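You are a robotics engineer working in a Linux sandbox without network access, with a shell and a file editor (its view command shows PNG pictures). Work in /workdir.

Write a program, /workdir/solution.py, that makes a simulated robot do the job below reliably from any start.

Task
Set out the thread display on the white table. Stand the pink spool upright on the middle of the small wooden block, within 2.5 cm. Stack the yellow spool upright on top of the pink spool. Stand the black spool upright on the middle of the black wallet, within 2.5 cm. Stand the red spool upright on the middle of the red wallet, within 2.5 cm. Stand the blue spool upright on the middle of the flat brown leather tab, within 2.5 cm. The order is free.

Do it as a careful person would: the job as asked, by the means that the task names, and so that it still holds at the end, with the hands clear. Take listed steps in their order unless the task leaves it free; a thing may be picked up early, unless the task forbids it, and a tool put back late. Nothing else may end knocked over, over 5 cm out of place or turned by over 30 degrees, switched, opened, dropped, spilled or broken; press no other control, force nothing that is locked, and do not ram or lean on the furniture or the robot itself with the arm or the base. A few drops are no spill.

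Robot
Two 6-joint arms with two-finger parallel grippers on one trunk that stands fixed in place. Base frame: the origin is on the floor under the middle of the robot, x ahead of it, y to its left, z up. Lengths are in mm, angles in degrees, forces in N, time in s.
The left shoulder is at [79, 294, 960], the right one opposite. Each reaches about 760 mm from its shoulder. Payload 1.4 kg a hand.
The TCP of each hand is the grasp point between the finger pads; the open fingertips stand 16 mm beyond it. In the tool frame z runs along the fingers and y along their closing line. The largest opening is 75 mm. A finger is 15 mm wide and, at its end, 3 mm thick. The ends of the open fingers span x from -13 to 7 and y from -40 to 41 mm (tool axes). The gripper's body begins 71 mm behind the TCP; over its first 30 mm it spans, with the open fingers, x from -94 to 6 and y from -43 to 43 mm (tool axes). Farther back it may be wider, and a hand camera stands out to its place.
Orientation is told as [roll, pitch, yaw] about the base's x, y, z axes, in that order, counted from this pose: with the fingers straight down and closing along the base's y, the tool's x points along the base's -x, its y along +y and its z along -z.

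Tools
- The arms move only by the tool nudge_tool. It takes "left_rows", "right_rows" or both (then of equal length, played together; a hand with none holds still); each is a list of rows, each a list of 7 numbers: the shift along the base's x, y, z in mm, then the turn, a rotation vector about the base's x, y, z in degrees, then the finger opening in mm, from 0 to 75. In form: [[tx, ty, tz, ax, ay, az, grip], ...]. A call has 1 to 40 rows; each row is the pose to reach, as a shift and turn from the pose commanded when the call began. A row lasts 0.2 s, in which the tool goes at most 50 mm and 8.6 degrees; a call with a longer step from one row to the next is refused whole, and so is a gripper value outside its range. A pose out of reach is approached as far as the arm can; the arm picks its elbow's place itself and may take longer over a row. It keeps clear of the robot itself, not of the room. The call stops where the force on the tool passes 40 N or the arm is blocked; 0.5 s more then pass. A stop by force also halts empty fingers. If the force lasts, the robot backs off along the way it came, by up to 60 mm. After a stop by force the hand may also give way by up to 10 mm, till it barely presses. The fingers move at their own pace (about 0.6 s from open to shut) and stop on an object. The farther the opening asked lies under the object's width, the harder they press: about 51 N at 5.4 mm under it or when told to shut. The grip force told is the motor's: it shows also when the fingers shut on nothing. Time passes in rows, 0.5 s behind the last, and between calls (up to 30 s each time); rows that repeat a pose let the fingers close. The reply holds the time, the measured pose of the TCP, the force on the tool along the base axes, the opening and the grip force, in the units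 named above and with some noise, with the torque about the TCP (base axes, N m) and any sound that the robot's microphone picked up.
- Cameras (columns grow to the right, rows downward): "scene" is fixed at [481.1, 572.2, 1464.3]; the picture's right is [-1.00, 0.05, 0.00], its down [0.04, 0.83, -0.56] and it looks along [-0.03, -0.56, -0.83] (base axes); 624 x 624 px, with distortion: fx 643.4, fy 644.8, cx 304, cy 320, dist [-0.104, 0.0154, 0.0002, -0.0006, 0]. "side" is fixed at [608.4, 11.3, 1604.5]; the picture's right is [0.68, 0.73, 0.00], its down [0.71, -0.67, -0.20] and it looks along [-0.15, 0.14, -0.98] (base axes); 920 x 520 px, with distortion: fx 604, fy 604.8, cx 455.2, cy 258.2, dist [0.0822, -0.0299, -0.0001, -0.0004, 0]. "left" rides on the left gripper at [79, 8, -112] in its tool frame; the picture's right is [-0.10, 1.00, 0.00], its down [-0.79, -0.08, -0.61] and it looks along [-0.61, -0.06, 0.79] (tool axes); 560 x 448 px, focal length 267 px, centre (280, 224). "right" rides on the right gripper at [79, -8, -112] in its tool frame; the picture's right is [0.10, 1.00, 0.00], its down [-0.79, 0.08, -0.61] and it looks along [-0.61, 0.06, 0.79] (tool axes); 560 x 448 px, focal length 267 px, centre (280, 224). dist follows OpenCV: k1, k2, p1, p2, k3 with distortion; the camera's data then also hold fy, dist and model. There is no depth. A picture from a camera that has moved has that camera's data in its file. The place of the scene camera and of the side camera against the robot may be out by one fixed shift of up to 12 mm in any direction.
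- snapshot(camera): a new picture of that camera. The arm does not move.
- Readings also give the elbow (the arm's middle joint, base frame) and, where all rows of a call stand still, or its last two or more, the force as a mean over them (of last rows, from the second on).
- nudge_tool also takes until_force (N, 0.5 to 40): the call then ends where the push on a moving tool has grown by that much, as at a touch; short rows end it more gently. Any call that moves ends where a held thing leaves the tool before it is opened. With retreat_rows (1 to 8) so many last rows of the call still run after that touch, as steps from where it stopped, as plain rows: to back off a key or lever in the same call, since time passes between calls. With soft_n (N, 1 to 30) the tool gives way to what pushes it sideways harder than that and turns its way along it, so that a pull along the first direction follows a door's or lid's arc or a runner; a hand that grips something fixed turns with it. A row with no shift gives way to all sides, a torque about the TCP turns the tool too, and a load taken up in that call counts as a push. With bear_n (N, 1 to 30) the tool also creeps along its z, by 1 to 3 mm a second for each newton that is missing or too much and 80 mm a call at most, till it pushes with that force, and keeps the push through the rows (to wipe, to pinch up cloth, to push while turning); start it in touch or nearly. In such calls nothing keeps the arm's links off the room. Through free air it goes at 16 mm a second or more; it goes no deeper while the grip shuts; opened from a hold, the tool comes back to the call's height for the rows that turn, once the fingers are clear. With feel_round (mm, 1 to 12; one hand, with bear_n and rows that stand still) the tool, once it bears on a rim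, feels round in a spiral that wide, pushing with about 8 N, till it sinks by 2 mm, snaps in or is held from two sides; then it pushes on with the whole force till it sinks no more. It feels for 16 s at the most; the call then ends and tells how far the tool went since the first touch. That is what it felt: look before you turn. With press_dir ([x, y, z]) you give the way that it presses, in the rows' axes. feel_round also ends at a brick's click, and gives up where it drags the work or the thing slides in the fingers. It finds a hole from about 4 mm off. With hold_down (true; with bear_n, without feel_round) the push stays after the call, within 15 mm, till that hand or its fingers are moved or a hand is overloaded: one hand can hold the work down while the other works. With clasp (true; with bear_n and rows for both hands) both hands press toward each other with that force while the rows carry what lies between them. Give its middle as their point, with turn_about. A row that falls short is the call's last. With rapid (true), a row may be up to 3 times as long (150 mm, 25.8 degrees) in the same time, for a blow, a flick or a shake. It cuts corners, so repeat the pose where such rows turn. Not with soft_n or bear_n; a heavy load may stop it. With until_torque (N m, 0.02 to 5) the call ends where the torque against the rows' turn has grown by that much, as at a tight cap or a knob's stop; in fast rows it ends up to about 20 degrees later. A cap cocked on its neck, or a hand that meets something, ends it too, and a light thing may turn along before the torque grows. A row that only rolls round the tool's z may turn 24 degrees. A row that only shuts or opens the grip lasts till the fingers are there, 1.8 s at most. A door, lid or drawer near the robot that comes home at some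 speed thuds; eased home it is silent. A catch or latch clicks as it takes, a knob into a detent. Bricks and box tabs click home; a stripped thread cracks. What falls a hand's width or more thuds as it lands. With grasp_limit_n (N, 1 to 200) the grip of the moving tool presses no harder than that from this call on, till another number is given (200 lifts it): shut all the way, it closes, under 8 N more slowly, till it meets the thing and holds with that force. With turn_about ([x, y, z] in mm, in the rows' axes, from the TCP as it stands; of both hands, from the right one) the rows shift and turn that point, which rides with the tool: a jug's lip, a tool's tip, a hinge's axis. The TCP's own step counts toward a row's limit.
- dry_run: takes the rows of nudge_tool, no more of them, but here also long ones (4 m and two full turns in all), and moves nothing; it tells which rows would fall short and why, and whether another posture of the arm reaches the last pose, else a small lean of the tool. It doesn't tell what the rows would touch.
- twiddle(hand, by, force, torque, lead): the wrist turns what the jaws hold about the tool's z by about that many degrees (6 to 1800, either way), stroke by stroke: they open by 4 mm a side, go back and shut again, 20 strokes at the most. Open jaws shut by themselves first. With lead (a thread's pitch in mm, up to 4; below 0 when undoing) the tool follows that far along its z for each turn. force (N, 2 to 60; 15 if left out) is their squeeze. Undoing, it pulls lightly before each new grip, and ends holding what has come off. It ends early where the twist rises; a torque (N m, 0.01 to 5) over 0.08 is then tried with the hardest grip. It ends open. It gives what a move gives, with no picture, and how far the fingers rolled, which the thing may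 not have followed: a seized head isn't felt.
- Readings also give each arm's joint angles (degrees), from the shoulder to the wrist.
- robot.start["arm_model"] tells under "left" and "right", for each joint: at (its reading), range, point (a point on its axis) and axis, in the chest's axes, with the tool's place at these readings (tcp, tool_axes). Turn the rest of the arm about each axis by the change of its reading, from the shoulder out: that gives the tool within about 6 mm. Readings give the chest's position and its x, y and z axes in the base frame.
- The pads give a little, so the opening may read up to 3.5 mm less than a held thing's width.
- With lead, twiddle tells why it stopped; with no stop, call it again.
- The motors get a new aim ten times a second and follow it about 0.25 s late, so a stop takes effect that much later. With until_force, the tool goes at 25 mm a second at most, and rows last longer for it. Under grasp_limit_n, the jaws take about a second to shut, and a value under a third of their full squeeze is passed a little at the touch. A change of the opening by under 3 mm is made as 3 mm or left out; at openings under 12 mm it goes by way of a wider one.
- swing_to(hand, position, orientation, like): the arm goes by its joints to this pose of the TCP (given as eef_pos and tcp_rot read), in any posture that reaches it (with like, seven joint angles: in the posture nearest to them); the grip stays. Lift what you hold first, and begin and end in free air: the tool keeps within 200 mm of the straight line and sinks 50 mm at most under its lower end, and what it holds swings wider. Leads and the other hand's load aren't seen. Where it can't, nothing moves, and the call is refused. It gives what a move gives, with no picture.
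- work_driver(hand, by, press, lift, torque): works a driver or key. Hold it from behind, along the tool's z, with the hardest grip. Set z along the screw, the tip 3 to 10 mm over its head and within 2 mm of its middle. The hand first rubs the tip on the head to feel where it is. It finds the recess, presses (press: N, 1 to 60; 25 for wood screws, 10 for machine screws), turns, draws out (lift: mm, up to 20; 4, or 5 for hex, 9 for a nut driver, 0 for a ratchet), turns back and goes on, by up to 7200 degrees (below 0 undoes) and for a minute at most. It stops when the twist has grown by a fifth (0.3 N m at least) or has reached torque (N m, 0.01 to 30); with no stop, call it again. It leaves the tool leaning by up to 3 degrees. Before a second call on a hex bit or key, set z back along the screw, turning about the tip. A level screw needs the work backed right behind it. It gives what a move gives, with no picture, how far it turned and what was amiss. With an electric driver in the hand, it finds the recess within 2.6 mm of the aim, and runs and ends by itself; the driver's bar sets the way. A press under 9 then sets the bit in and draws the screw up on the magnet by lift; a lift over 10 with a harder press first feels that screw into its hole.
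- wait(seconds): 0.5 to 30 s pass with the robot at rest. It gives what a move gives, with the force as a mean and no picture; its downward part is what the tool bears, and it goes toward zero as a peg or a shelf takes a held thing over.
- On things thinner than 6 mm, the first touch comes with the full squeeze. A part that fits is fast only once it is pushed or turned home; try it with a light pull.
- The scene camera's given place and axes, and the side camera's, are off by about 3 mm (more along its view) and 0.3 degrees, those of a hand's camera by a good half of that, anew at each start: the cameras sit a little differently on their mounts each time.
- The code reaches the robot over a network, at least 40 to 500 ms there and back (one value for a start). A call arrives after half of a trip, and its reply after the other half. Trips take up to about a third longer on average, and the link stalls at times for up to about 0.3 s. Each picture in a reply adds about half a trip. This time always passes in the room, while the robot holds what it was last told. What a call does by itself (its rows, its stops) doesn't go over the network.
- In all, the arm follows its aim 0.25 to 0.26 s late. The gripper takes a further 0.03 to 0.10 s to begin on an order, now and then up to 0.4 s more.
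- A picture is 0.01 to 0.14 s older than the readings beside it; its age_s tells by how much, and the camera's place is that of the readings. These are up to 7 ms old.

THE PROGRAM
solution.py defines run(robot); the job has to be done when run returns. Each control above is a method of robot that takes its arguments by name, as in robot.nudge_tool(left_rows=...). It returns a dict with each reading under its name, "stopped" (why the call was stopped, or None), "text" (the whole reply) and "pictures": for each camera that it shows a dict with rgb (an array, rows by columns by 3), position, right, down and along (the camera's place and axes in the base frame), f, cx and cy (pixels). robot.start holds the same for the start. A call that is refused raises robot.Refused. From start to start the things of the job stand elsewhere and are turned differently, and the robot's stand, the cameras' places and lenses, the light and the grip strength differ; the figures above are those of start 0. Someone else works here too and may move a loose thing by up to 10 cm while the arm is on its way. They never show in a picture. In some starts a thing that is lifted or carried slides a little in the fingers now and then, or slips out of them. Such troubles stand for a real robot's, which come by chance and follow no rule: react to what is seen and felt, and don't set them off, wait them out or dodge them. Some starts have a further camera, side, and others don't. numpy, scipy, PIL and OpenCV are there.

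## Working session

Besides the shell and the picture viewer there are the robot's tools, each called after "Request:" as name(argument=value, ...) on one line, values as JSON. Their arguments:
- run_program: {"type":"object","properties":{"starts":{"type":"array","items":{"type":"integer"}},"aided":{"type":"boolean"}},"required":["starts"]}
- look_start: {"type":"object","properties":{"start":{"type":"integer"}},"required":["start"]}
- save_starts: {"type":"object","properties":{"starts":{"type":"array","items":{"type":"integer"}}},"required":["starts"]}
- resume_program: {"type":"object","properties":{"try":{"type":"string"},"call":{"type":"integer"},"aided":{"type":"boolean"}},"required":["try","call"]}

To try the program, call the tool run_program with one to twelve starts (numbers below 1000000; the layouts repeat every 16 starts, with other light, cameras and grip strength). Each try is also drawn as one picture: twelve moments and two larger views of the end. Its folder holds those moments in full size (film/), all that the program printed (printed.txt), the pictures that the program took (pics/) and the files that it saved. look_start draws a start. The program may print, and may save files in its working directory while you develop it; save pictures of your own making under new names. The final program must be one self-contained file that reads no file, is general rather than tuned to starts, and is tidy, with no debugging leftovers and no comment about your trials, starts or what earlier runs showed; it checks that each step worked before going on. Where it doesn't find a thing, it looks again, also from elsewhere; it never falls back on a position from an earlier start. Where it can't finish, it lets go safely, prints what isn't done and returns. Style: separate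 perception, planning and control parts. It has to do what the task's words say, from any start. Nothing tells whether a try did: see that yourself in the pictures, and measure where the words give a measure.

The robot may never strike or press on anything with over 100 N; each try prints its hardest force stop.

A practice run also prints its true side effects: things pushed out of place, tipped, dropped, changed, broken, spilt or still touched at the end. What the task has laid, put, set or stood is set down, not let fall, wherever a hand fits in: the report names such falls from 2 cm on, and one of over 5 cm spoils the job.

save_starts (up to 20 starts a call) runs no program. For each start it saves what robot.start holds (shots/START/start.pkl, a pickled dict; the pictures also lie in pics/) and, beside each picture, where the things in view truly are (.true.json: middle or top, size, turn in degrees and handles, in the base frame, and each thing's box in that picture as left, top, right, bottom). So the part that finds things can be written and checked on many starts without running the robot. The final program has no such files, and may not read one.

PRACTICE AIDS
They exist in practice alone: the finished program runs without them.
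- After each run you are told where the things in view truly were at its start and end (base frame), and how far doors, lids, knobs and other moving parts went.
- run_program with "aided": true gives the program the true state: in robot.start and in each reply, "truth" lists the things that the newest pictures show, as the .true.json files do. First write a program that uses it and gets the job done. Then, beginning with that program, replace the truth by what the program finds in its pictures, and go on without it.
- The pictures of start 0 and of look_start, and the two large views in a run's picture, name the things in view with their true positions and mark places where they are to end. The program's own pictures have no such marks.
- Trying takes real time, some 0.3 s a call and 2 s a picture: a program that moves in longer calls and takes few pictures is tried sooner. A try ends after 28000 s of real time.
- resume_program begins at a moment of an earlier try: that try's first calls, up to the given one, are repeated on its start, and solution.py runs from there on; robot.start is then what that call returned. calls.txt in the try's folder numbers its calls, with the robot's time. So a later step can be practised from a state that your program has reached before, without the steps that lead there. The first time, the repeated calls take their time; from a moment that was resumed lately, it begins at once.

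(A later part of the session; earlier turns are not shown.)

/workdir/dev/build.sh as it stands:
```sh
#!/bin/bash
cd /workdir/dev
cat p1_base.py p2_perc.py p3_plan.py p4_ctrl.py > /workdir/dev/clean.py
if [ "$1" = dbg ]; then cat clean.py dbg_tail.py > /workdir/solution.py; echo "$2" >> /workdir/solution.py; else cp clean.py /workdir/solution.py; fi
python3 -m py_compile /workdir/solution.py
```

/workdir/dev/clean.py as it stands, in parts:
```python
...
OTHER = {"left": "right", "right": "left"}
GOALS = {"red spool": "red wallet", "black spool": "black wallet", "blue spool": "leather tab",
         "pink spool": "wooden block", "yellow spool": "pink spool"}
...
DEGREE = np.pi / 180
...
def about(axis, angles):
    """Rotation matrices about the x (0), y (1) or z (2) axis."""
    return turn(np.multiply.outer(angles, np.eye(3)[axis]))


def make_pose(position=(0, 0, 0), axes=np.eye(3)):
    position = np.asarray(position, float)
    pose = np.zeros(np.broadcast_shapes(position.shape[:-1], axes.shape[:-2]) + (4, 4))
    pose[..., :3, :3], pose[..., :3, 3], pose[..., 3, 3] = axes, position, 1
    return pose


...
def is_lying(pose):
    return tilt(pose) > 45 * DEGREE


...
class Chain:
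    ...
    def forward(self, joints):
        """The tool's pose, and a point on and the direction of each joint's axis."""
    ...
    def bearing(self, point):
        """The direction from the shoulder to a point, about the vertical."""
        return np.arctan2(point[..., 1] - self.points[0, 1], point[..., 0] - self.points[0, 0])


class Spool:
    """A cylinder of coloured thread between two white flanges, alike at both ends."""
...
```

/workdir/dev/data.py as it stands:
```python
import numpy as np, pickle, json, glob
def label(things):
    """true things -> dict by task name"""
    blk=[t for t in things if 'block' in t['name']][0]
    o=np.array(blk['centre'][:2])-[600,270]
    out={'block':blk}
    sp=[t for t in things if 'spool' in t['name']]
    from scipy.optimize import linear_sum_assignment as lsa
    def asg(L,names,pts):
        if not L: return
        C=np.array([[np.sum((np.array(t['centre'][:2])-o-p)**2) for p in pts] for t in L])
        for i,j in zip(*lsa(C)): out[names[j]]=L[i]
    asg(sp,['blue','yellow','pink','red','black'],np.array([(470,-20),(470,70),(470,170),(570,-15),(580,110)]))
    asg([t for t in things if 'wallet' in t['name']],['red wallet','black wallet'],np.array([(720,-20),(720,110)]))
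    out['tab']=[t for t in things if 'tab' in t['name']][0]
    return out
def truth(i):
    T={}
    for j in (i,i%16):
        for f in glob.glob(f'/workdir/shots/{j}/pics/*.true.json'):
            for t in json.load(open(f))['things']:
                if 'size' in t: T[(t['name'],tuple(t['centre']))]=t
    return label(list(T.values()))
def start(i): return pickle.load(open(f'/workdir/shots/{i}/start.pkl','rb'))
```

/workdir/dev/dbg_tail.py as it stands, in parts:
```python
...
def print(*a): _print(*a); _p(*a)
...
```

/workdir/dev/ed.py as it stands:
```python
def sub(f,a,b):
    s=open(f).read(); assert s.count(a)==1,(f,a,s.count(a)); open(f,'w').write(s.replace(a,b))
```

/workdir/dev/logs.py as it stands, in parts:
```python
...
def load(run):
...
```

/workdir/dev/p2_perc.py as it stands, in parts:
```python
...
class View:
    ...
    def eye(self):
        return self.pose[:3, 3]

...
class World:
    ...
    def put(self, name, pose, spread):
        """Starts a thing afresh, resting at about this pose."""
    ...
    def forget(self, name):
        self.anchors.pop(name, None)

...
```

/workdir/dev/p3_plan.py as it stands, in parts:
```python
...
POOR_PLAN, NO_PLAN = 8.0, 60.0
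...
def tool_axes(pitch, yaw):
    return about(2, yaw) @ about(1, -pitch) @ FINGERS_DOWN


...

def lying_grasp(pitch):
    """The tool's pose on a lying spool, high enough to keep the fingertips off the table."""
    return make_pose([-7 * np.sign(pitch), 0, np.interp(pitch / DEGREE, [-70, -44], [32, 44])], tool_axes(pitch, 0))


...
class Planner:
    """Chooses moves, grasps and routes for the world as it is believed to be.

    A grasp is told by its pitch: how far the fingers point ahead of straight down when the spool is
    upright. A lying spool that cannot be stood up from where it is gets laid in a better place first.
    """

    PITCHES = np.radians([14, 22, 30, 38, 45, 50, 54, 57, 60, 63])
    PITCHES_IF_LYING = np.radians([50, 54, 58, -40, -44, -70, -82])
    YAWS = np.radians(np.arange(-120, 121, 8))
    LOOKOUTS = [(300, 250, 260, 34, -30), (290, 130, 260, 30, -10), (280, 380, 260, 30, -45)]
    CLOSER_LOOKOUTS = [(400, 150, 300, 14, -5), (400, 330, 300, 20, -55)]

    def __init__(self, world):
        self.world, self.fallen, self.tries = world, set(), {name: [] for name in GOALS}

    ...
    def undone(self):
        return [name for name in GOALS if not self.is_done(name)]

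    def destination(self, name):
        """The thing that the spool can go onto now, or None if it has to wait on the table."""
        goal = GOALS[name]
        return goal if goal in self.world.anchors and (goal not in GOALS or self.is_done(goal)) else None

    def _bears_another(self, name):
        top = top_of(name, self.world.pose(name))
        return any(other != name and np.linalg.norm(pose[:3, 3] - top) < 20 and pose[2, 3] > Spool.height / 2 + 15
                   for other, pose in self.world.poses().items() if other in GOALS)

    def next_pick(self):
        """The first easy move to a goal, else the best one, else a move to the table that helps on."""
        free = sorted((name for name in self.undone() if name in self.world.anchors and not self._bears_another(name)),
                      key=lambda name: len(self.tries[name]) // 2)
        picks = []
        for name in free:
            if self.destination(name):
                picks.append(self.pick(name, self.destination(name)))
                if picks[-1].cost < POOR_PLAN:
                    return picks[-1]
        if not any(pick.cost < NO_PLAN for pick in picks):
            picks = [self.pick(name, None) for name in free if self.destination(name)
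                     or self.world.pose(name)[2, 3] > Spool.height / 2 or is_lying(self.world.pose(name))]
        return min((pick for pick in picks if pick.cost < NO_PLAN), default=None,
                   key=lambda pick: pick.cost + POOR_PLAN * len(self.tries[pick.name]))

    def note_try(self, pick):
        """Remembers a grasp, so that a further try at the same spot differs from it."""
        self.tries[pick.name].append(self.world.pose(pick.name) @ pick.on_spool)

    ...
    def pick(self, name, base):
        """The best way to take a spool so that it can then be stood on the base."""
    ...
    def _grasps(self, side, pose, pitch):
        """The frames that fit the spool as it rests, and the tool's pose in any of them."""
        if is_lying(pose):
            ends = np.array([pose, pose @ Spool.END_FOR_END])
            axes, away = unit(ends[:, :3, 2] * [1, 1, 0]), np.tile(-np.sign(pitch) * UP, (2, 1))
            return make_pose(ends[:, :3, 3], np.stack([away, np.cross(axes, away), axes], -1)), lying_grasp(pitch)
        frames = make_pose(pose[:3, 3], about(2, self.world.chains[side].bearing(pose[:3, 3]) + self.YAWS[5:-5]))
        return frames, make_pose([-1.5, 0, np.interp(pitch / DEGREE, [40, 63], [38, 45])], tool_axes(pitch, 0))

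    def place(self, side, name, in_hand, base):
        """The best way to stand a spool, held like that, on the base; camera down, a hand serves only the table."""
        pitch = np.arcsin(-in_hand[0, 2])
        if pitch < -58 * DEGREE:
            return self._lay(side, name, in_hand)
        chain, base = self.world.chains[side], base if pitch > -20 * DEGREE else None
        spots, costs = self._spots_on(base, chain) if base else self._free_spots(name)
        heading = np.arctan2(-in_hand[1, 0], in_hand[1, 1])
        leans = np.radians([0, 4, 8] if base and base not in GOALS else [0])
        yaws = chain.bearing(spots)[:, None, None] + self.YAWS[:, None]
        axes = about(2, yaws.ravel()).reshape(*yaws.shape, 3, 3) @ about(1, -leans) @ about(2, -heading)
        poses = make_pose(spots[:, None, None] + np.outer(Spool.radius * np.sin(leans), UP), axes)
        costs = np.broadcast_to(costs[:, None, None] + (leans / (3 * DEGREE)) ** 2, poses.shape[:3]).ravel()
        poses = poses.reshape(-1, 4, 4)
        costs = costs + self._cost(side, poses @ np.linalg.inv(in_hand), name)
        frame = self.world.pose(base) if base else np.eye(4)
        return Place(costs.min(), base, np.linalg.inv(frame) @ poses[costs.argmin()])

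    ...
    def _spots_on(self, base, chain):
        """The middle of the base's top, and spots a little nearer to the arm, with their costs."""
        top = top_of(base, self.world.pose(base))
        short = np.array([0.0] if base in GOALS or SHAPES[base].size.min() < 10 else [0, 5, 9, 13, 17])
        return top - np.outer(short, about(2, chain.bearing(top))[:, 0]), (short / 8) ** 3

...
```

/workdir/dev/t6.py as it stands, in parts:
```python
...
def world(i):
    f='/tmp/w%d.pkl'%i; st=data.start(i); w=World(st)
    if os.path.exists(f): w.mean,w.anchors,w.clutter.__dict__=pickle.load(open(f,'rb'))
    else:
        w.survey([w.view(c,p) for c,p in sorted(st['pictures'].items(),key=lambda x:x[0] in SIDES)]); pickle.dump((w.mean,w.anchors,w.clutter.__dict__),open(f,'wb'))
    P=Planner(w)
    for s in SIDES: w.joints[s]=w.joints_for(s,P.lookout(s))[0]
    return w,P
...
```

View /tmp/m.png

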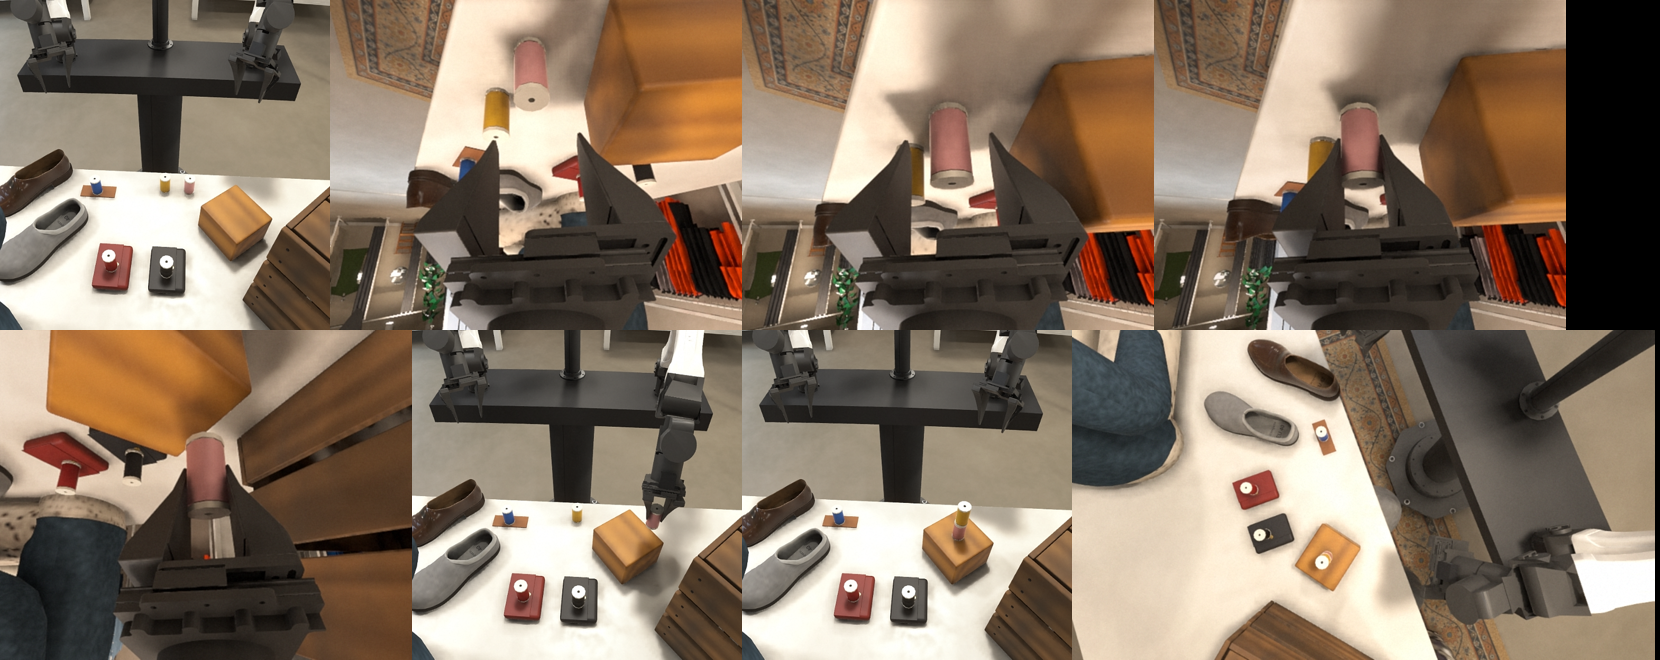

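```bash
cd /workdir/dev; export OMP_NUM_THREADS=1; cat > d.py <<'E'
import glob,os,numpy as np,pickle
S=np.array([[79,294,960],[79,-294,960]])
for d in sorted(glob.glob('/workdir/runs/0*')):
    f=d+'/log.pkl'
    if not os.path.exists(f): continue
    log=pickle.load(open(f,'rb')); last={}
    for i,e in enumerate(log):
        r=e if isinstance(e,dict) else e[2]
        if isinstance(r,dict) and r.get('truth'):
            ts=[t for t in r['truth'] if 'spool' in t['name']]
            if len(ts)!=5: continue
            for k,t in enumerate(ts):
                p=np.array(t['centre']); q=last.get(k); last[k]=p
                if q is not None and abs(p[2]-678)<1 and abs(q[2]-678)<1 and 25<np.linalg.norm(p-q)<105 and min(np.linalg.norm(np.subtract(r.get(s+'_eef_pos',[0,0,0]),p)) for s in('left','right'))<400 and r.get('left_grip_width',0)>40 and r.get('right_grip_width',0)>40:
                    print(d[-12:],q[:2],'->',p[:2],'reach %.0f -> %.0f'%(np.linalg.norm(S-q,axis=1).min(),np.linalg.norm(S-p,axis=1).min()))
E
python3 d.py | head -40; cat > d.py <<'E'
from t6 import *
w,P=world(3)
for y in (140,60,0,-60,-140):
    o=''
    for x in range(700,811,10):
        w.forget('red wallet'); w.put('black wallet',make_pose([x,y,0]),1); w.clutter.gaps[:]=1000
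        o+=' %d:%.0f'%(x,P.pick('black spool','black wallet').cost)
        if o.endswith('inf'): break
    print(y,o,flush=True)
E
python3 d.py
```

```text
s/007_start6 [522. -70.] -> [ 574. -129.] reach 571 -> 593
s/014_start0 [463.  67.] -> [516.  78.] reach 528 -> 563
/014_start10 [ 427. -115.] -> [453. -59.] reach 482 -> 524
/014_start11 [394. 139.] -> [448. 192.] reach 450 -> 475
/015_start33 [519.  90.] -> [483.  38.] reach 561 -> 555
/015_start36 [419.  33.] -> [417. -46.] reach 513 -> 505
/016_start49 [420. -20.] -> [479. -88.] reach 520 -> 531
/016_start50 [424. -75.] -> [492. -63.] reach 496 -> 551
/018_start56 [420. -40.] -> [503. -55.] reach 510 -> 563
/018_start58 [ 533. -119.] -> [ 511. -172.] reach 562 -> 530
/018_start59 [486. -44.] -> [583. -20.] reach 555 -> 639
/019_start63 [430.  25.] -> [474.  81.] reach 524 -> 530
140  700:2 710:2 720:4 730:5 740:6 750:9 760:11 770:15 780:23 790:29 800:inf
60  700:2 710:2 720:4 730:5 740:7 750:11 760:18 770:26 780:inf
0  700:3 710:5 720:7 730:12 740:19 750:28 760:inf
-60  700:1 710:1 720:3 730:4 740:6 750:10 760:16 770:25 780:inf
-140  700:0 710:0 720:1 730:1 740:2 750:3 760:5 770:9 780:15 790:23 800:inf
```

```bash
cd /workdir/dev; cp /workdir/solution.py old/final_a478.py; ./build.sh dbg '_top = top_of
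def top_of(name, pose): return _top(name, pose) + ("wallet" in name) * np.array([30., 0, 0])
GOALS_ALL = dict(GOALS)
_und = Planner.undone
Planner.undone = lambda s: [n for n in _und(s) if "wallet" in GOALS[n]]'; tail -5 /workdir/solution.py
```

```text
_top = top_of
def top_of(name, pose): return _top(name, pose) + ("wallet" in name) * np.array([30., 0, 0])
GOALS_ALL = dict(GOALS)
_und = Planner.undone
Planner.undone = lambda s: [n for n in _und(s) if "wallet" in GOALS[n]]
```

Request:
run_program(starts=[77,80,93,79], aided=true)

```text
start 77: the program ran to its end; ended at 1159 s after 692 calls; force stops 0; side effects: none; picture: runs/022_start77/film.png
truly, at the start (base frame, mm): thread spool middle [476.0, 86.0, 678.0], turned 81.0 degrees; wooden riser block middle [600.0, 170.0, 695.0], turned -142.0 degrees; thread spool middle [473.0, -35.0, 678.0], turned 0.0 degrees; thread spool middle [611.0, 2.0, 678.0], turned 109.0 degrees; leather wallet middle [720.0, 10.0, 662.0], turned 180.0 degrees; thread spool middle [612.0, -116.0, 678.0], turned -32.0 degrees; leather wallet middle [720.0, -120.0, 662.0], turned 180.0 degrees; thread spool middle [474.0, -105.0, 678.0], turned 84.0 degrees; leather cuff tab middle [490.0, -200.0, 651.0], turned 180.0 degrees; trainer middle [642.0, 415.0, 1023.0], turned -52.0 degrees; loafer middle [505.0, -410.0, 692.0], turned -48.0 degrees
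truly, at the end (base frame, mm): thread spool middle [476.0, 86.0, 678.0], turned 81.0 degrees; wooden riser block middle [600.0, 170.0, 695.0], turned -142.0 degrees; thread spool middle [473.0, -35.0, 678.0], turned 0.0 degrees; thread spool middle [569.0, -41.0, 678.0], turned 178.0 degrees; leather wallet middle [749.0, 53.0, 662.0], turned 180.0 degrees; thread spool middle [752.0, -123.0, 701.0], turned -34.0 degrees; leather wallet middle [720.0, -120.0, 662.0], turned 180.0 degrees; thread spool middle [474.0, -105.0, 678.0], turned 84.0 degrees; leather cuff tab middle [490.0, -200.0, 651.0], turned 180.0 degrees; loafer middle [505.0, -410.0, 692.0], turned -48.0 degrees; trainer middle [642.0, 415.0, 1023.0], turned -52.0 degrees
Taking the red spool with the right hand.
Setting the red spool on the red wallet.
Taking the black spool with the left hand.
Setting the black spool on the black wallet.
Setback: the black wallet is not where it was.
Setting the black spool on the table.
Taking the black spool with the left hand.
Setting the black spool on the table.
Taking the black spool with the left hand.
Setting the black spool on the table.
Taking the black spool with the right hand.
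Setting the black spool on the table.
Taking the black spool with the right hand.
Setting the black spool on the table.
Taking the black spool with the right hand.
Setting the black spool on the table.
Taking the black spool with the right hand.
Setting the black spool on the table.
Taking the black spool with the right hand.
Setting the black spool on the table.
Taking the black spool with the left hand.
Setting the black spool on the table.
Taking the black spool with the right hand.
Setting the black spool on the table.
Taking the black spool with the left hand.
Setting the black spool on the table.
Taking the black spool with the right hand.
Setting the black spool on the table.
Taking the black spool with the right hand.
Setting the black spool on the table.
Taking the black spool with the left hand.
Setting the black spool on the table.
Taking the black spool with the right hand.
Setting the black spool on the table.
Taking the black spool with the left hand.
Setting the black spool on the table.
Taking the black spool with the right hand.
Setting the black spool on the table.
Taking the black spool with the right hand.
Setting the black spool on the table.
Taking the black spool with the right hand.
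Setting the black spool on the table.
Taking the black spool with the right hand.
Setting the black spool on the table.
Taking the black spool with the right hand.
Setting the black spool on the table.
Taking the black spool with the right hand.
Setting the black spool on the table.
Not done: the black spool does not stand on the black wallet.
cpu 249 calls 693

start 80: the program ran to its end; ended at 122 s after 69 calls; force stops 0; side effects: none; picture: runs/022_start80/film.png
truly, at the start (base frame, mm): thread spool middle [470.0, 180.0, 678.0], turned 46.0 degrees; wooden riser block middle [600.0, 270.0, 695.0], turned -142.0 degrees; thread spool middle [463.0, 67.0, 678.0], turned -171.0 degrees; thread spool middle [574.0, 120.0, 678.0], turned -83.0 degrees; leather wallet middle [726.0, 112.0, 662.0], turned -85.0 degrees; thread spool middle [557.0, -13.0, 678.0], turned -39.0 degrees; leather wallet middle [720.0, -20.0, 662.0], turned 180.0 degrees; thread spool middle [470.0, -20.0, 678.0], turned 180.0 degrees; leather cuff tab middle [490.0, -100.0, 651.0], turned 180.0 degrees; loafer middle [505.0, -310.0, 692.0], turned -48.0 degrees; trainer middle [642.0, 515.0, 1023.0], turned -52.0 degrees; slipper middle [665.0, -210.0, 690.0], turned -40.0 degrees
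truly, at the end (base frame, mm): thread spool middle [470.0, 180.0, 678.0], turned 46.0 degrees; wooden riser block middle [600.0, 270.0, 695.0], turned -142.0 degrees; thread spool middle [463.0, 67.0, 678.0], turned -171.0 degrees; thread spool middle [744.0, 117.0, 701.0], turned -96.0 degrees; leather wallet middle [726.0, 112.0, 662.0], turned -85.0 degrees; thread spool middle [752.0, -26.0, 701.0], turned -63.0 degrees; leather wallet middle [720.0, -20.0, 662.0], turned 180.0 degrees; thread spool middle [470.0, -20.0, 678.0], turned 180.0 degrees; leather cuff tab middle [490.0, -100.0, 651.0], turned 180.0 degrees; loafer middle [505.0, -310.0, 692.0], turned -48.0 degrees; trainer middle [642.0, 515.0, 1023.0], turned -52.0 degrees; slipper middle [665.0, -210.0, 690.0], turned -40.0 degrees
Taking the black spool with the left hand.
Setting the black spool on the black wallet.
Taking the red spool with the right hand.
Setting the red spool on the red wallet.
All five spools stand in their places.
cpu 23 calls 70

start 93: the program ran to its end; ended at 452 s after 260 calls; force stops 0; side effects: none; picture: runs/022_start93/film.png
truly, at the start (base frame, mm): thread spool middle [476.0, 86.0, 678.0], turned 81.0 degrees; wooden riser block middle [600.0, 170.0, 695.0], turned -142.0 degrees; thread spool middle [473.0, -35.0, 678.0], turned 0.0 degrees; thread spool middle [611.0, 2.0, 678.0], turned 109.0 degrees; leather wallet middle [720.0, 10.0, 662.0], turned 180.0 degrees; thread spool middle [612.0, -116.0, 678.0], turned -32.0 degrees; leather wallet middle [720.0, -120.0, 662.0], turned 180.0 degrees; thread spool middle [474.0, -105.0, 678.0], turned 84.0 degrees; leather cuff tab middle [490.0, -200.0, 651.0], turned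 180.0 degrees; trainer middle [642.0, 415.0, 1023.0], turned -52.0 degrees; pair of denim shorts middle [450.0, 650.0, 631.0], its own corners [[560.0, 743.0, 652.0], [408.0, 749.0, 552.0], [405.0, 552.0, 553.0], [563.0, 551.0, 651.0]], 61% lying open; loafer middle [505.0, -410.0, 692.0], turned -48.0 degrees; slipper middle [665.0, -310.0, 690.0], turned -40.0 degrees
truly, at the end (base frame, mm): thread spool middle [476.0, 86.0, 678.0], turned 81.0 degrees; wooden riser block middle [600.0, 170.0, 695.0], turned -142.0 degrees; thread spool middle [473.0, -35.0, 678.0], turned 0.0 degrees; thread spool middle [740.0, -1.0, 701.0], turned 24.0 degrees; leather wallet middle [720.0, 10.0, 662.0], turned 180.0 degrees; thread spool middle [756.0, -122.0, 701.0], turned -36.0 degrees; leather wallet middle [720.0, -120.0, 662.0], turned 180.0 degrees; thread spool middle [474.0, -105.0, 678.0], turned 84.0 degrees; leather cuff tab middle [490.0, -200.0, 651.0], turned 180.0 degrees; loafer middle [505.0, -410.0, 692.0], turned -48.0 degrees; trainer middle [642.0, 415.0, 1023.0], turned -52.0 degrees
Taking the red spool with the right hand.
Setting the red spool on the red wallet.
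Taking the black spool with the left hand.
Setting the black spool on the table.
Taking the black spool with the left hand.
Setting the black spool on the table.
Taking the black spool with the left hand.
Setting the black spool on the table.
Taking the black spool with the right hand.
Setting the black spool on the table.
Taking the black spool with the right hand.
Setting the black spool on the table.
Taking the black spool with the left hand.
Setting the black spool on the table.
Taking the black spool with the right hand.
Setting the black spool on the table.
Taking the black spool with the right hand.
Setting the black spool on the black wallet.
All five spools stand in their places.
cpu 90 calls 261

start 79: the program ran to its end; ended at 111 s after 63 calls; force stops 0; side effects: none; picture: runs/022_start79/film.png
truly, at the start (base frame, mm): thread spool middle [429.0, 152.0, 678.0], turned -30.0 degrees; wooden riser block middle [550.0, 220.0, 695.0], turned -142.0 degrees; thread spool middle [430.0, 25.0, 678.0], turned 0.0 degrees; thread spool middle [538.0, 87.0, 678.0], turned -75.0 degrees; leather wallet middle [724.0, 90.0, 662.0], turned -30.0 degrees; thread spool middle [498.0, -36.0, 678.0], turned -156.0 degrees; leather wallet middle [670.0, -70.0, 662.0], turned 180.0 degrees; thread spool middle [430.0, -74.0, 678.0], turned -29.0 degrees; leather cuff tab middle [440.0, -150.0, 651.0], turned 180.0 degrees; loafer middle [455.0, -360.0, 692.0], turned -48.0 degrees; slipper middle [615.0, -260.0, 690.0], turned -40.0 degrees; trainer middle [592.0, 465.0, 1023.0], turned -52.0 degrees
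truly, at the end (base frame, mm): thread spool middle [429.0, 152.0, 678.0], turned -30.0 degrees; wooden riser block middle [497.0, 228.0, 695.0], turned -143.0 degrees; thread spool middle [430.0, 25.0, 678.0], turned 0.0 degrees; thread spool middle [753.0, 90.0, 701.0], turned -133.0 degrees; leather wallet middle [724.0, 90.0, 662.0], turned -30.0 degrees; thread spool middle [694.0, -77.0, 701.0], turned 168.0 degrees; leather wallet middle [670.0, -70.0, 662.0], turned 180.0 degrees; thread spool middle [430.0, -74.0, 678.0], turned -29.0 degrees; leather cuff tab middle [440.0, -150.0, 651.0], turned 180.0 degrees; loafer middle [455.0, -360.0, 692.0], turned -48.0 degrees; trainer middle [592.0, 465.0, 1023.0], turned -52.0 degrees; slipper middle [615.0, -260.0, 690.0], turned -40.0 degrees
Taking the red spool with the right hand.
Setting the red spool on the red wallet.
Taking the black spool with the left hand.
Setting the black spool on the black wallet.
All five spools stand in their places.
cpu 26 calls 64
```

```bash
cd /workdir/dev; export OMP_NUM_THREADS=1; ./build.sh; grep -h "PICK\|homed\|lowered\|Setting" /workdir/runs/022_start{80,79}/trace.txt | cut -c1-140; echo; tail -32 /workdir/runs/022_start93/trace.txt | cut -c1-170; grep PICK /workdir/runs/022_start93/trace.txt; cat > d.py <<'E'
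from t6 import *
w,P=world(3); c=w.chains['left']; print(np.degrees(c.low),np.degrees(c.high), data.start(3)['arm_model']['left']['range'])
for e in (0,5,10,15,20,27,35,45):
    j=np.radians([0,60,e,0,0,0]); T,p,a=c.forward(j); print(e,np.linalg.norm(p[3]-p[1]).round(1),np.linalg.norm(T[:3,3]-p[1]).round(1), np.linalg.norm(np.diff(p,axis=0),axis=1))
E
python3 d.py
```

```text
PICK cost 10.7 pitch 63 yaw 5 table 2.3
      homed 2 calls, miss [ 3.2 -0.   0.3] [ 0.2 -0.3 -0.1] elbow 105
      homed 10 calls, miss [ 0.1 -1.1 -1.8] [-0.   0.4 -0.2] elbow 101
Setting the black spool on the black wallet.
      homed 2 calls, miss [-1.5 -2.4 -1.7] [-0.2 -0.2 -0.1] elbow 42
      lowered 2 calls, off target [3.3 1.6 2.1] tilt 8.0
PICK cost 30.4 pitch 63 yaw 29 table 2.0
      homed 2 calls, miss [-0.9 -1.5 -0.4] [ 0.2  0.3 -0.1] elbow 103
      homed 7 calls, miss [-1.   0.6 -0.9] [-0.1 -0.1  0.1] elbow 100
Setting the red spool on the red wallet.
      homed 2 calls, miss [ 1.4  3.  -0.9] [-0.2  0.6  2.9] elbow 34
      lowered 2 calls, off target [ 1.6 -4.4  2.4] tilt 10.3
PICK cost 3.9 pitch 57 yaw 55 table 2.9
      homed 3 calls, miss [-0.4  0.8 -1.1] [0.  0.2 0.3] elbow 107
      homed 4 calls, miss [-2.  -1.1  0.9] [ 0.1  0.2 -0.1] elbow 103
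Setting the red spool on the red wallet.
      homed 3 calls, miss [-0.5 -2.   0.7] [-0.3  1.4 -0.1] elbow 49
      lowered 2 calls, off target [2.7 4.8 2.4] tilt 6.0
PICK cost 14.7 pitch 63 yaw 49 table -0.8
      homed 3 calls, miss [ 2.  -2.8 -1.3] [-0.6 -0.1 -0.5] elbow 65
      homed 4 calls, miss [ 1.5 -0.4 -1.2] [ 0.2  0.  -0.4] elbow 62
Setting the black spool on the black wallet.
      homed 2 calls, miss [-0.1 -0.2 -0.2] [-0.  -0.   0.9] elbow 45
      lowered 2 calls, off target [ 1.6 -0.3  2.6] tilt 4.3

      load None [-0.1 -0.3 -0.6] [ 0.  -0.7 -0. ] width 28.6
   [219] right tcp [570.9 -37.8  51.3] woob:83/89 redw:89/95 blaw:84/14 pins:85/7 yels:85/28 reds:96/99
      homed 2 calls, miss [-0.6 -1.2 -1. ] [-0.3  0.9 -0.1] elbow 65
      load None [-0.9 -0.1  0.4] [ 0.  -0.9 -0. ] width 28.6
   [221] right tcp [569.6 -38.8  39.7] woob:89/86 redw:89/95 blaw:78/7 yels:92/50 reds:96/98
      lowered 2 calls, off target [0.6 0.6 1.5] tilt 1.6
   [225] right tcp [570.3 -38.8  91.5] woob:79/89 redw:93/95 blaw:94/78 pins:95/39 reds:96/99 blas:96/99
   [230] survey missing [] new {}
PICK cost 33.1 pitch 63 yaw 83 table -0.5
Taking the black spool with the right hand.
   [232] right tcp [560.7 -40.8 114.1] woob:90/88 blaw:72/54 pins:97/99 yels:94/62 blas:95/99
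   [234] right tcp [566.  -39.3  90.2] woob:91/75 blaw:71/71 pins:97/99 yels:93/99 blas:96/99
      homed 2 calls, miss [ 1.7 -1.2 -0.2] [ 0.2 -0.  -0.6] elbow 72
   [237] right tcp [567.8 -41.1  43.1] woob:90/41 blaw:88/64 pins:97/99 yels:94/99 blas:96/99
   [240] right tcp [568.5 -36.7  46.9] woob:89/42 blaw:83/68 pins:97/99 yels:94/99 blas:94/99
      homed 6 calls, miss [-0.3 -1.3 -1.8] [-0.2  0.4 -0.2] elbow 70
      load None [ 0.7  0.4 -0.4] [-0.2  0.   0.3] width 27.3
   [244] right tcp [569.4 -36.5  59.4] woob:92/41 blaw:75/70 pins:97/99 yels:94/99
Setting the black spool on the black wallet.
      load None [ 1.1 -0.2 -1.6] [ 0.2  2.1 -0.3] width 27.3
   [246] right tcp [729.4  -2.7 110.6] blaw:86/25
      load None [-0.1 -0.2  0.2] [ 0.  -0.3 -0.1] width 27.3
   [249] right tcp [733.7  -6.9  84.3] blaw:62/61 reds:89/18
      homed 3 calls, miss [-0.6  3.4 -0.2] [-0.3  0.7  1.1] elbow 30
      load None [-0.5  0.   0.6] [ 0.1 -0.9 -0.1] width 27.3
   [251] right tcp [733.7  -8.5  73.1] blaw:78/88 reds:91/29
      lowered 2 calls, off target [ 5.6 -5.   1.3] tilt 9.4
   [255] right tcp [731.8  -9.8 117.4] blaw:61/9 reds:79/11 blas:91/70
   [260] survey missing [] new {}
All five spools stand in their places.
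END {'woob': [601.0, 166.0, -0.0], 'redw': [721.0, -126.0, -0.0], 'blaw': [722.0, 5.0, -0.0], 'leat': [490.0, -204.0, -1.0], 'blus': [474.0, -109.0, 0.0], 'pins': [477.0,
cpu 90 calls 261
PICK cost 6.1 pitch 57 yaw 18 table 0.3
PICK cost 43.1 pitch 63 yaw -5 table 3.9
PICK cost 8.5 pitch 45 yaw -25 table 2.4
PICK cost 8.4 pitch 38 yaw -26 table 1.5
PICK cost 8.5 pitch 38 yaw 51 table 0.3
PICK cost 8.4 pitch 38 yaw 41 table -0.0
PICK cost 8.5 pitch 45 yaw -36 table -0.2
PICK cost 8.5 pitch 30 yaw 27 table -1.3
PICK cost 33.1 pitch 63 yaw 83 table -0.5
[-148.  -88.   27.  -88.    2. -118.] [173. 118. 175.  88. 178. 118.] [[-148.0, 173.0], [-88.0, 118.0], [0.0, 0.0], [2.0, 175.0], [-88.0, 88.0], [2.0, 178.0], [-118.0, 118.0]]
0 512.5 606.4 [ 45.5 264.  252.2  83.8  52.9]
5 514.8 606.5 [ 45.5 264.  252.2  83.8  52.9]
10 516.0 605.5 [ 45.5 264.  252.2  83.8  52.9]
15 516.2 603.5 [ 45.5 264.  252.2  83.8  52.9]
20 515.5 600.4 [ 45.5 264.  252.2  83.8  52.9]
27 512.8 594.3 [ 45.5 264.  252.2  83.8  52.9]
35 507.4 584.9 [ 45.5 264.  252.2  83.8  52.9]
45 497.2 569.6 [ 45.5 264.  252.2  83.8  52.9]
```

```bash
cd /workdir/dev; export OMP_NUM_THREADS=1; python3 - <<'E'
from ed import sub
sub('p3_plan.py','''def lying_grasp(pitch):''','''def upright_grasp(pitch):
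    """The tool's pose on an upright spool; the flatter the hand, the higher it takes hold."""
    return make_pose([-1.5, 0, np.interp(pitch / DEGREE, [40, 63], [38, 45])], tool_axes(pitch, 0))


def lying_grasp(pitch):''')
sub('p3_plan.py','''        frames = make_pose(pose[:3, 3], about(2, self.world.chains[side].bearing(pose[:3, 3]) + self.YAWS[5:-5]))
        return frames, make_pose([-1.5, 0, np.interp(pitch / DEGREE, [40, 63], [38, 45])], tool_axes(pitch, 0))
''','''        yaws = self.world.chains[side].bearing(pose[:3, 3]) + self.YAWS[5:-5]
        return make_pose(pose[:3, 3], about(2, yaws)), upright_grasp(pitch)
''')
sub('p3_plan.py','''            picks = [self.pick(name, None) for name in free if self.destination(name)
                     or self.world.pose(name)[2, 3] > Spool.height / 2 or is_lying(self.world.pose(name))]
''','''            picks = [self.pick(name, None) for name in free if self._is_better_off_elsewhere(name)]
''')
sub('p3_plan.py','''    def next_pick(self):''','''    def _is_better_off_elsewhere(self, name):
        """Whether the spool lies, stands high up, or could reach its goal with a grasp that has no room here."""
        pose, goal = self.world.pose(name), self.destination(name)
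        if is_lying(pose) or pose[2, 3] > Spool.height / 2:
            return True
        return goal is not None and any(
            self.place(side, name, np.linalg.inv(upright_grasp(pitch)), goal).cost < NO_PLAN
            for side in SIDES for pitch in self.PITCHES)

    def next_pick(self):''')
sub('p3_plan.py','''        free = sorted((name for name in self.undone() if name in self.world.anchors and not self._bears_another(name)),
                      key=lambda name: len(self.tries[name]) // 2)
        picks = []
        for name in free:
''','''        free = [name for name in self.undone() if name in self.world.anchors
                and len(self.tries[name]) < self.MOST_TRIES and not self._bears_another(name)]
        picks = []
        for name in sorted(free, key=lambda name: len(self.tries[name]) // 2):
''')
sub('p3_plan.py','''    PITCHES = np''','''    MOST_TRIES = 10
    PITCHES = np''')
sub('p3_plan.py','[0, 4, 8] if','[0, 4, 8, 11] if')
sub('p3_plan.py','[0, 5, 9, 13, 17])','[0, 5, 9, 13, 16, 19])')
E
./build.sh; python3 t6.py 0 1 2 3 4 5 6 7 8 9 10 11 12 13 14 15 | sort -n > /tmp/n3.txt; diff <(sed 's/ [0-9]*s / /' /tmp/n2.txt) <(sed 's/ [0-9]*s / /' /tmp/n3.txt); cat > d.py <<'E'
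from t6 import *
for i,xy in ((13,(749,53)),(13,(750,10)),(13,(758,10)),(13,(775,10)),(3,(765,60)),(3,(775,60)),(3,(790,60))):
    w,P=world(i); w.put('black wallet',make_pose([*xy,0]),1); out=[]; t=time.time()
    for k in range(14):
        p=P.next_pick()
        if p is None: break
        P.note_try(p); ih=np.linalg.inv(p.on_spool); w.forget(p.name); q=P.place(p.side,p.name,ih,P.destination(p.name))
        if q.cost>=NO_PLAN: q=P.place(p.side,p.name,ih,None)
        sp=(w.pose(q.base) if q.base else np.eye(4))@q.on_base; w.put(p.name,make_pose(sp[:3,3]),1); out.append('%s %s %.0f/%.0f %s'%(p.name[:4],p.side[0],p.cost,q.cost,'' if q.base else 'TABLE'))
    print(i,xy,'|'.join(out),P.undone(),'%.0fs'%(time.time()-t),flush=True)
E
python3 d.py
```

```text
13 (749, 53) red  r 1/0 |blue r 0/0 |pink l 0/0 |yell l 0/0 |blac l 25/22  [] 14s
13 (750, 10) red  r 1/0 |blue r 0/0 |pink l 0/0 |yell l 0/0 |blac l 31/28  [] 12s
13 (758, 10) red  r 1/0 |blue r 0/0 |pink l 0/0 |yell l 0/0 |blac l 42/39  [] 12s
13 (775, 10) red  r 1/0 |blue r 0/0 |pink l 0/0 |yell l 0/0  ['black spool'] 14s
3 (765, 60) red  r 1/0 |blue l 0/0 |pink l 0/0 |yell l 0/0 |blac l 20/19  [] 15s
3 (775, 60) red  r 1/0 |blue l 0/0 |pink l 0/0 |yell l 0/0 |blac l 30/27  [] 15s
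3 (790, 60) red  r 1/0 |blue l 0/0 |pink l 0/0 |yell l 0/0  ['black spool'] 21s
```

```bash
cd /workdir/dev; ./build.sh; awk 'length>120{print FILENAME": "FNR": "length}' /workdir/solution.py; cmp clean.py /workdir/solution.py; md5sum /workdir/solution.py
```

```text
63ece37e90acee188ea27295a29592ac  /workdir/solution.py
```

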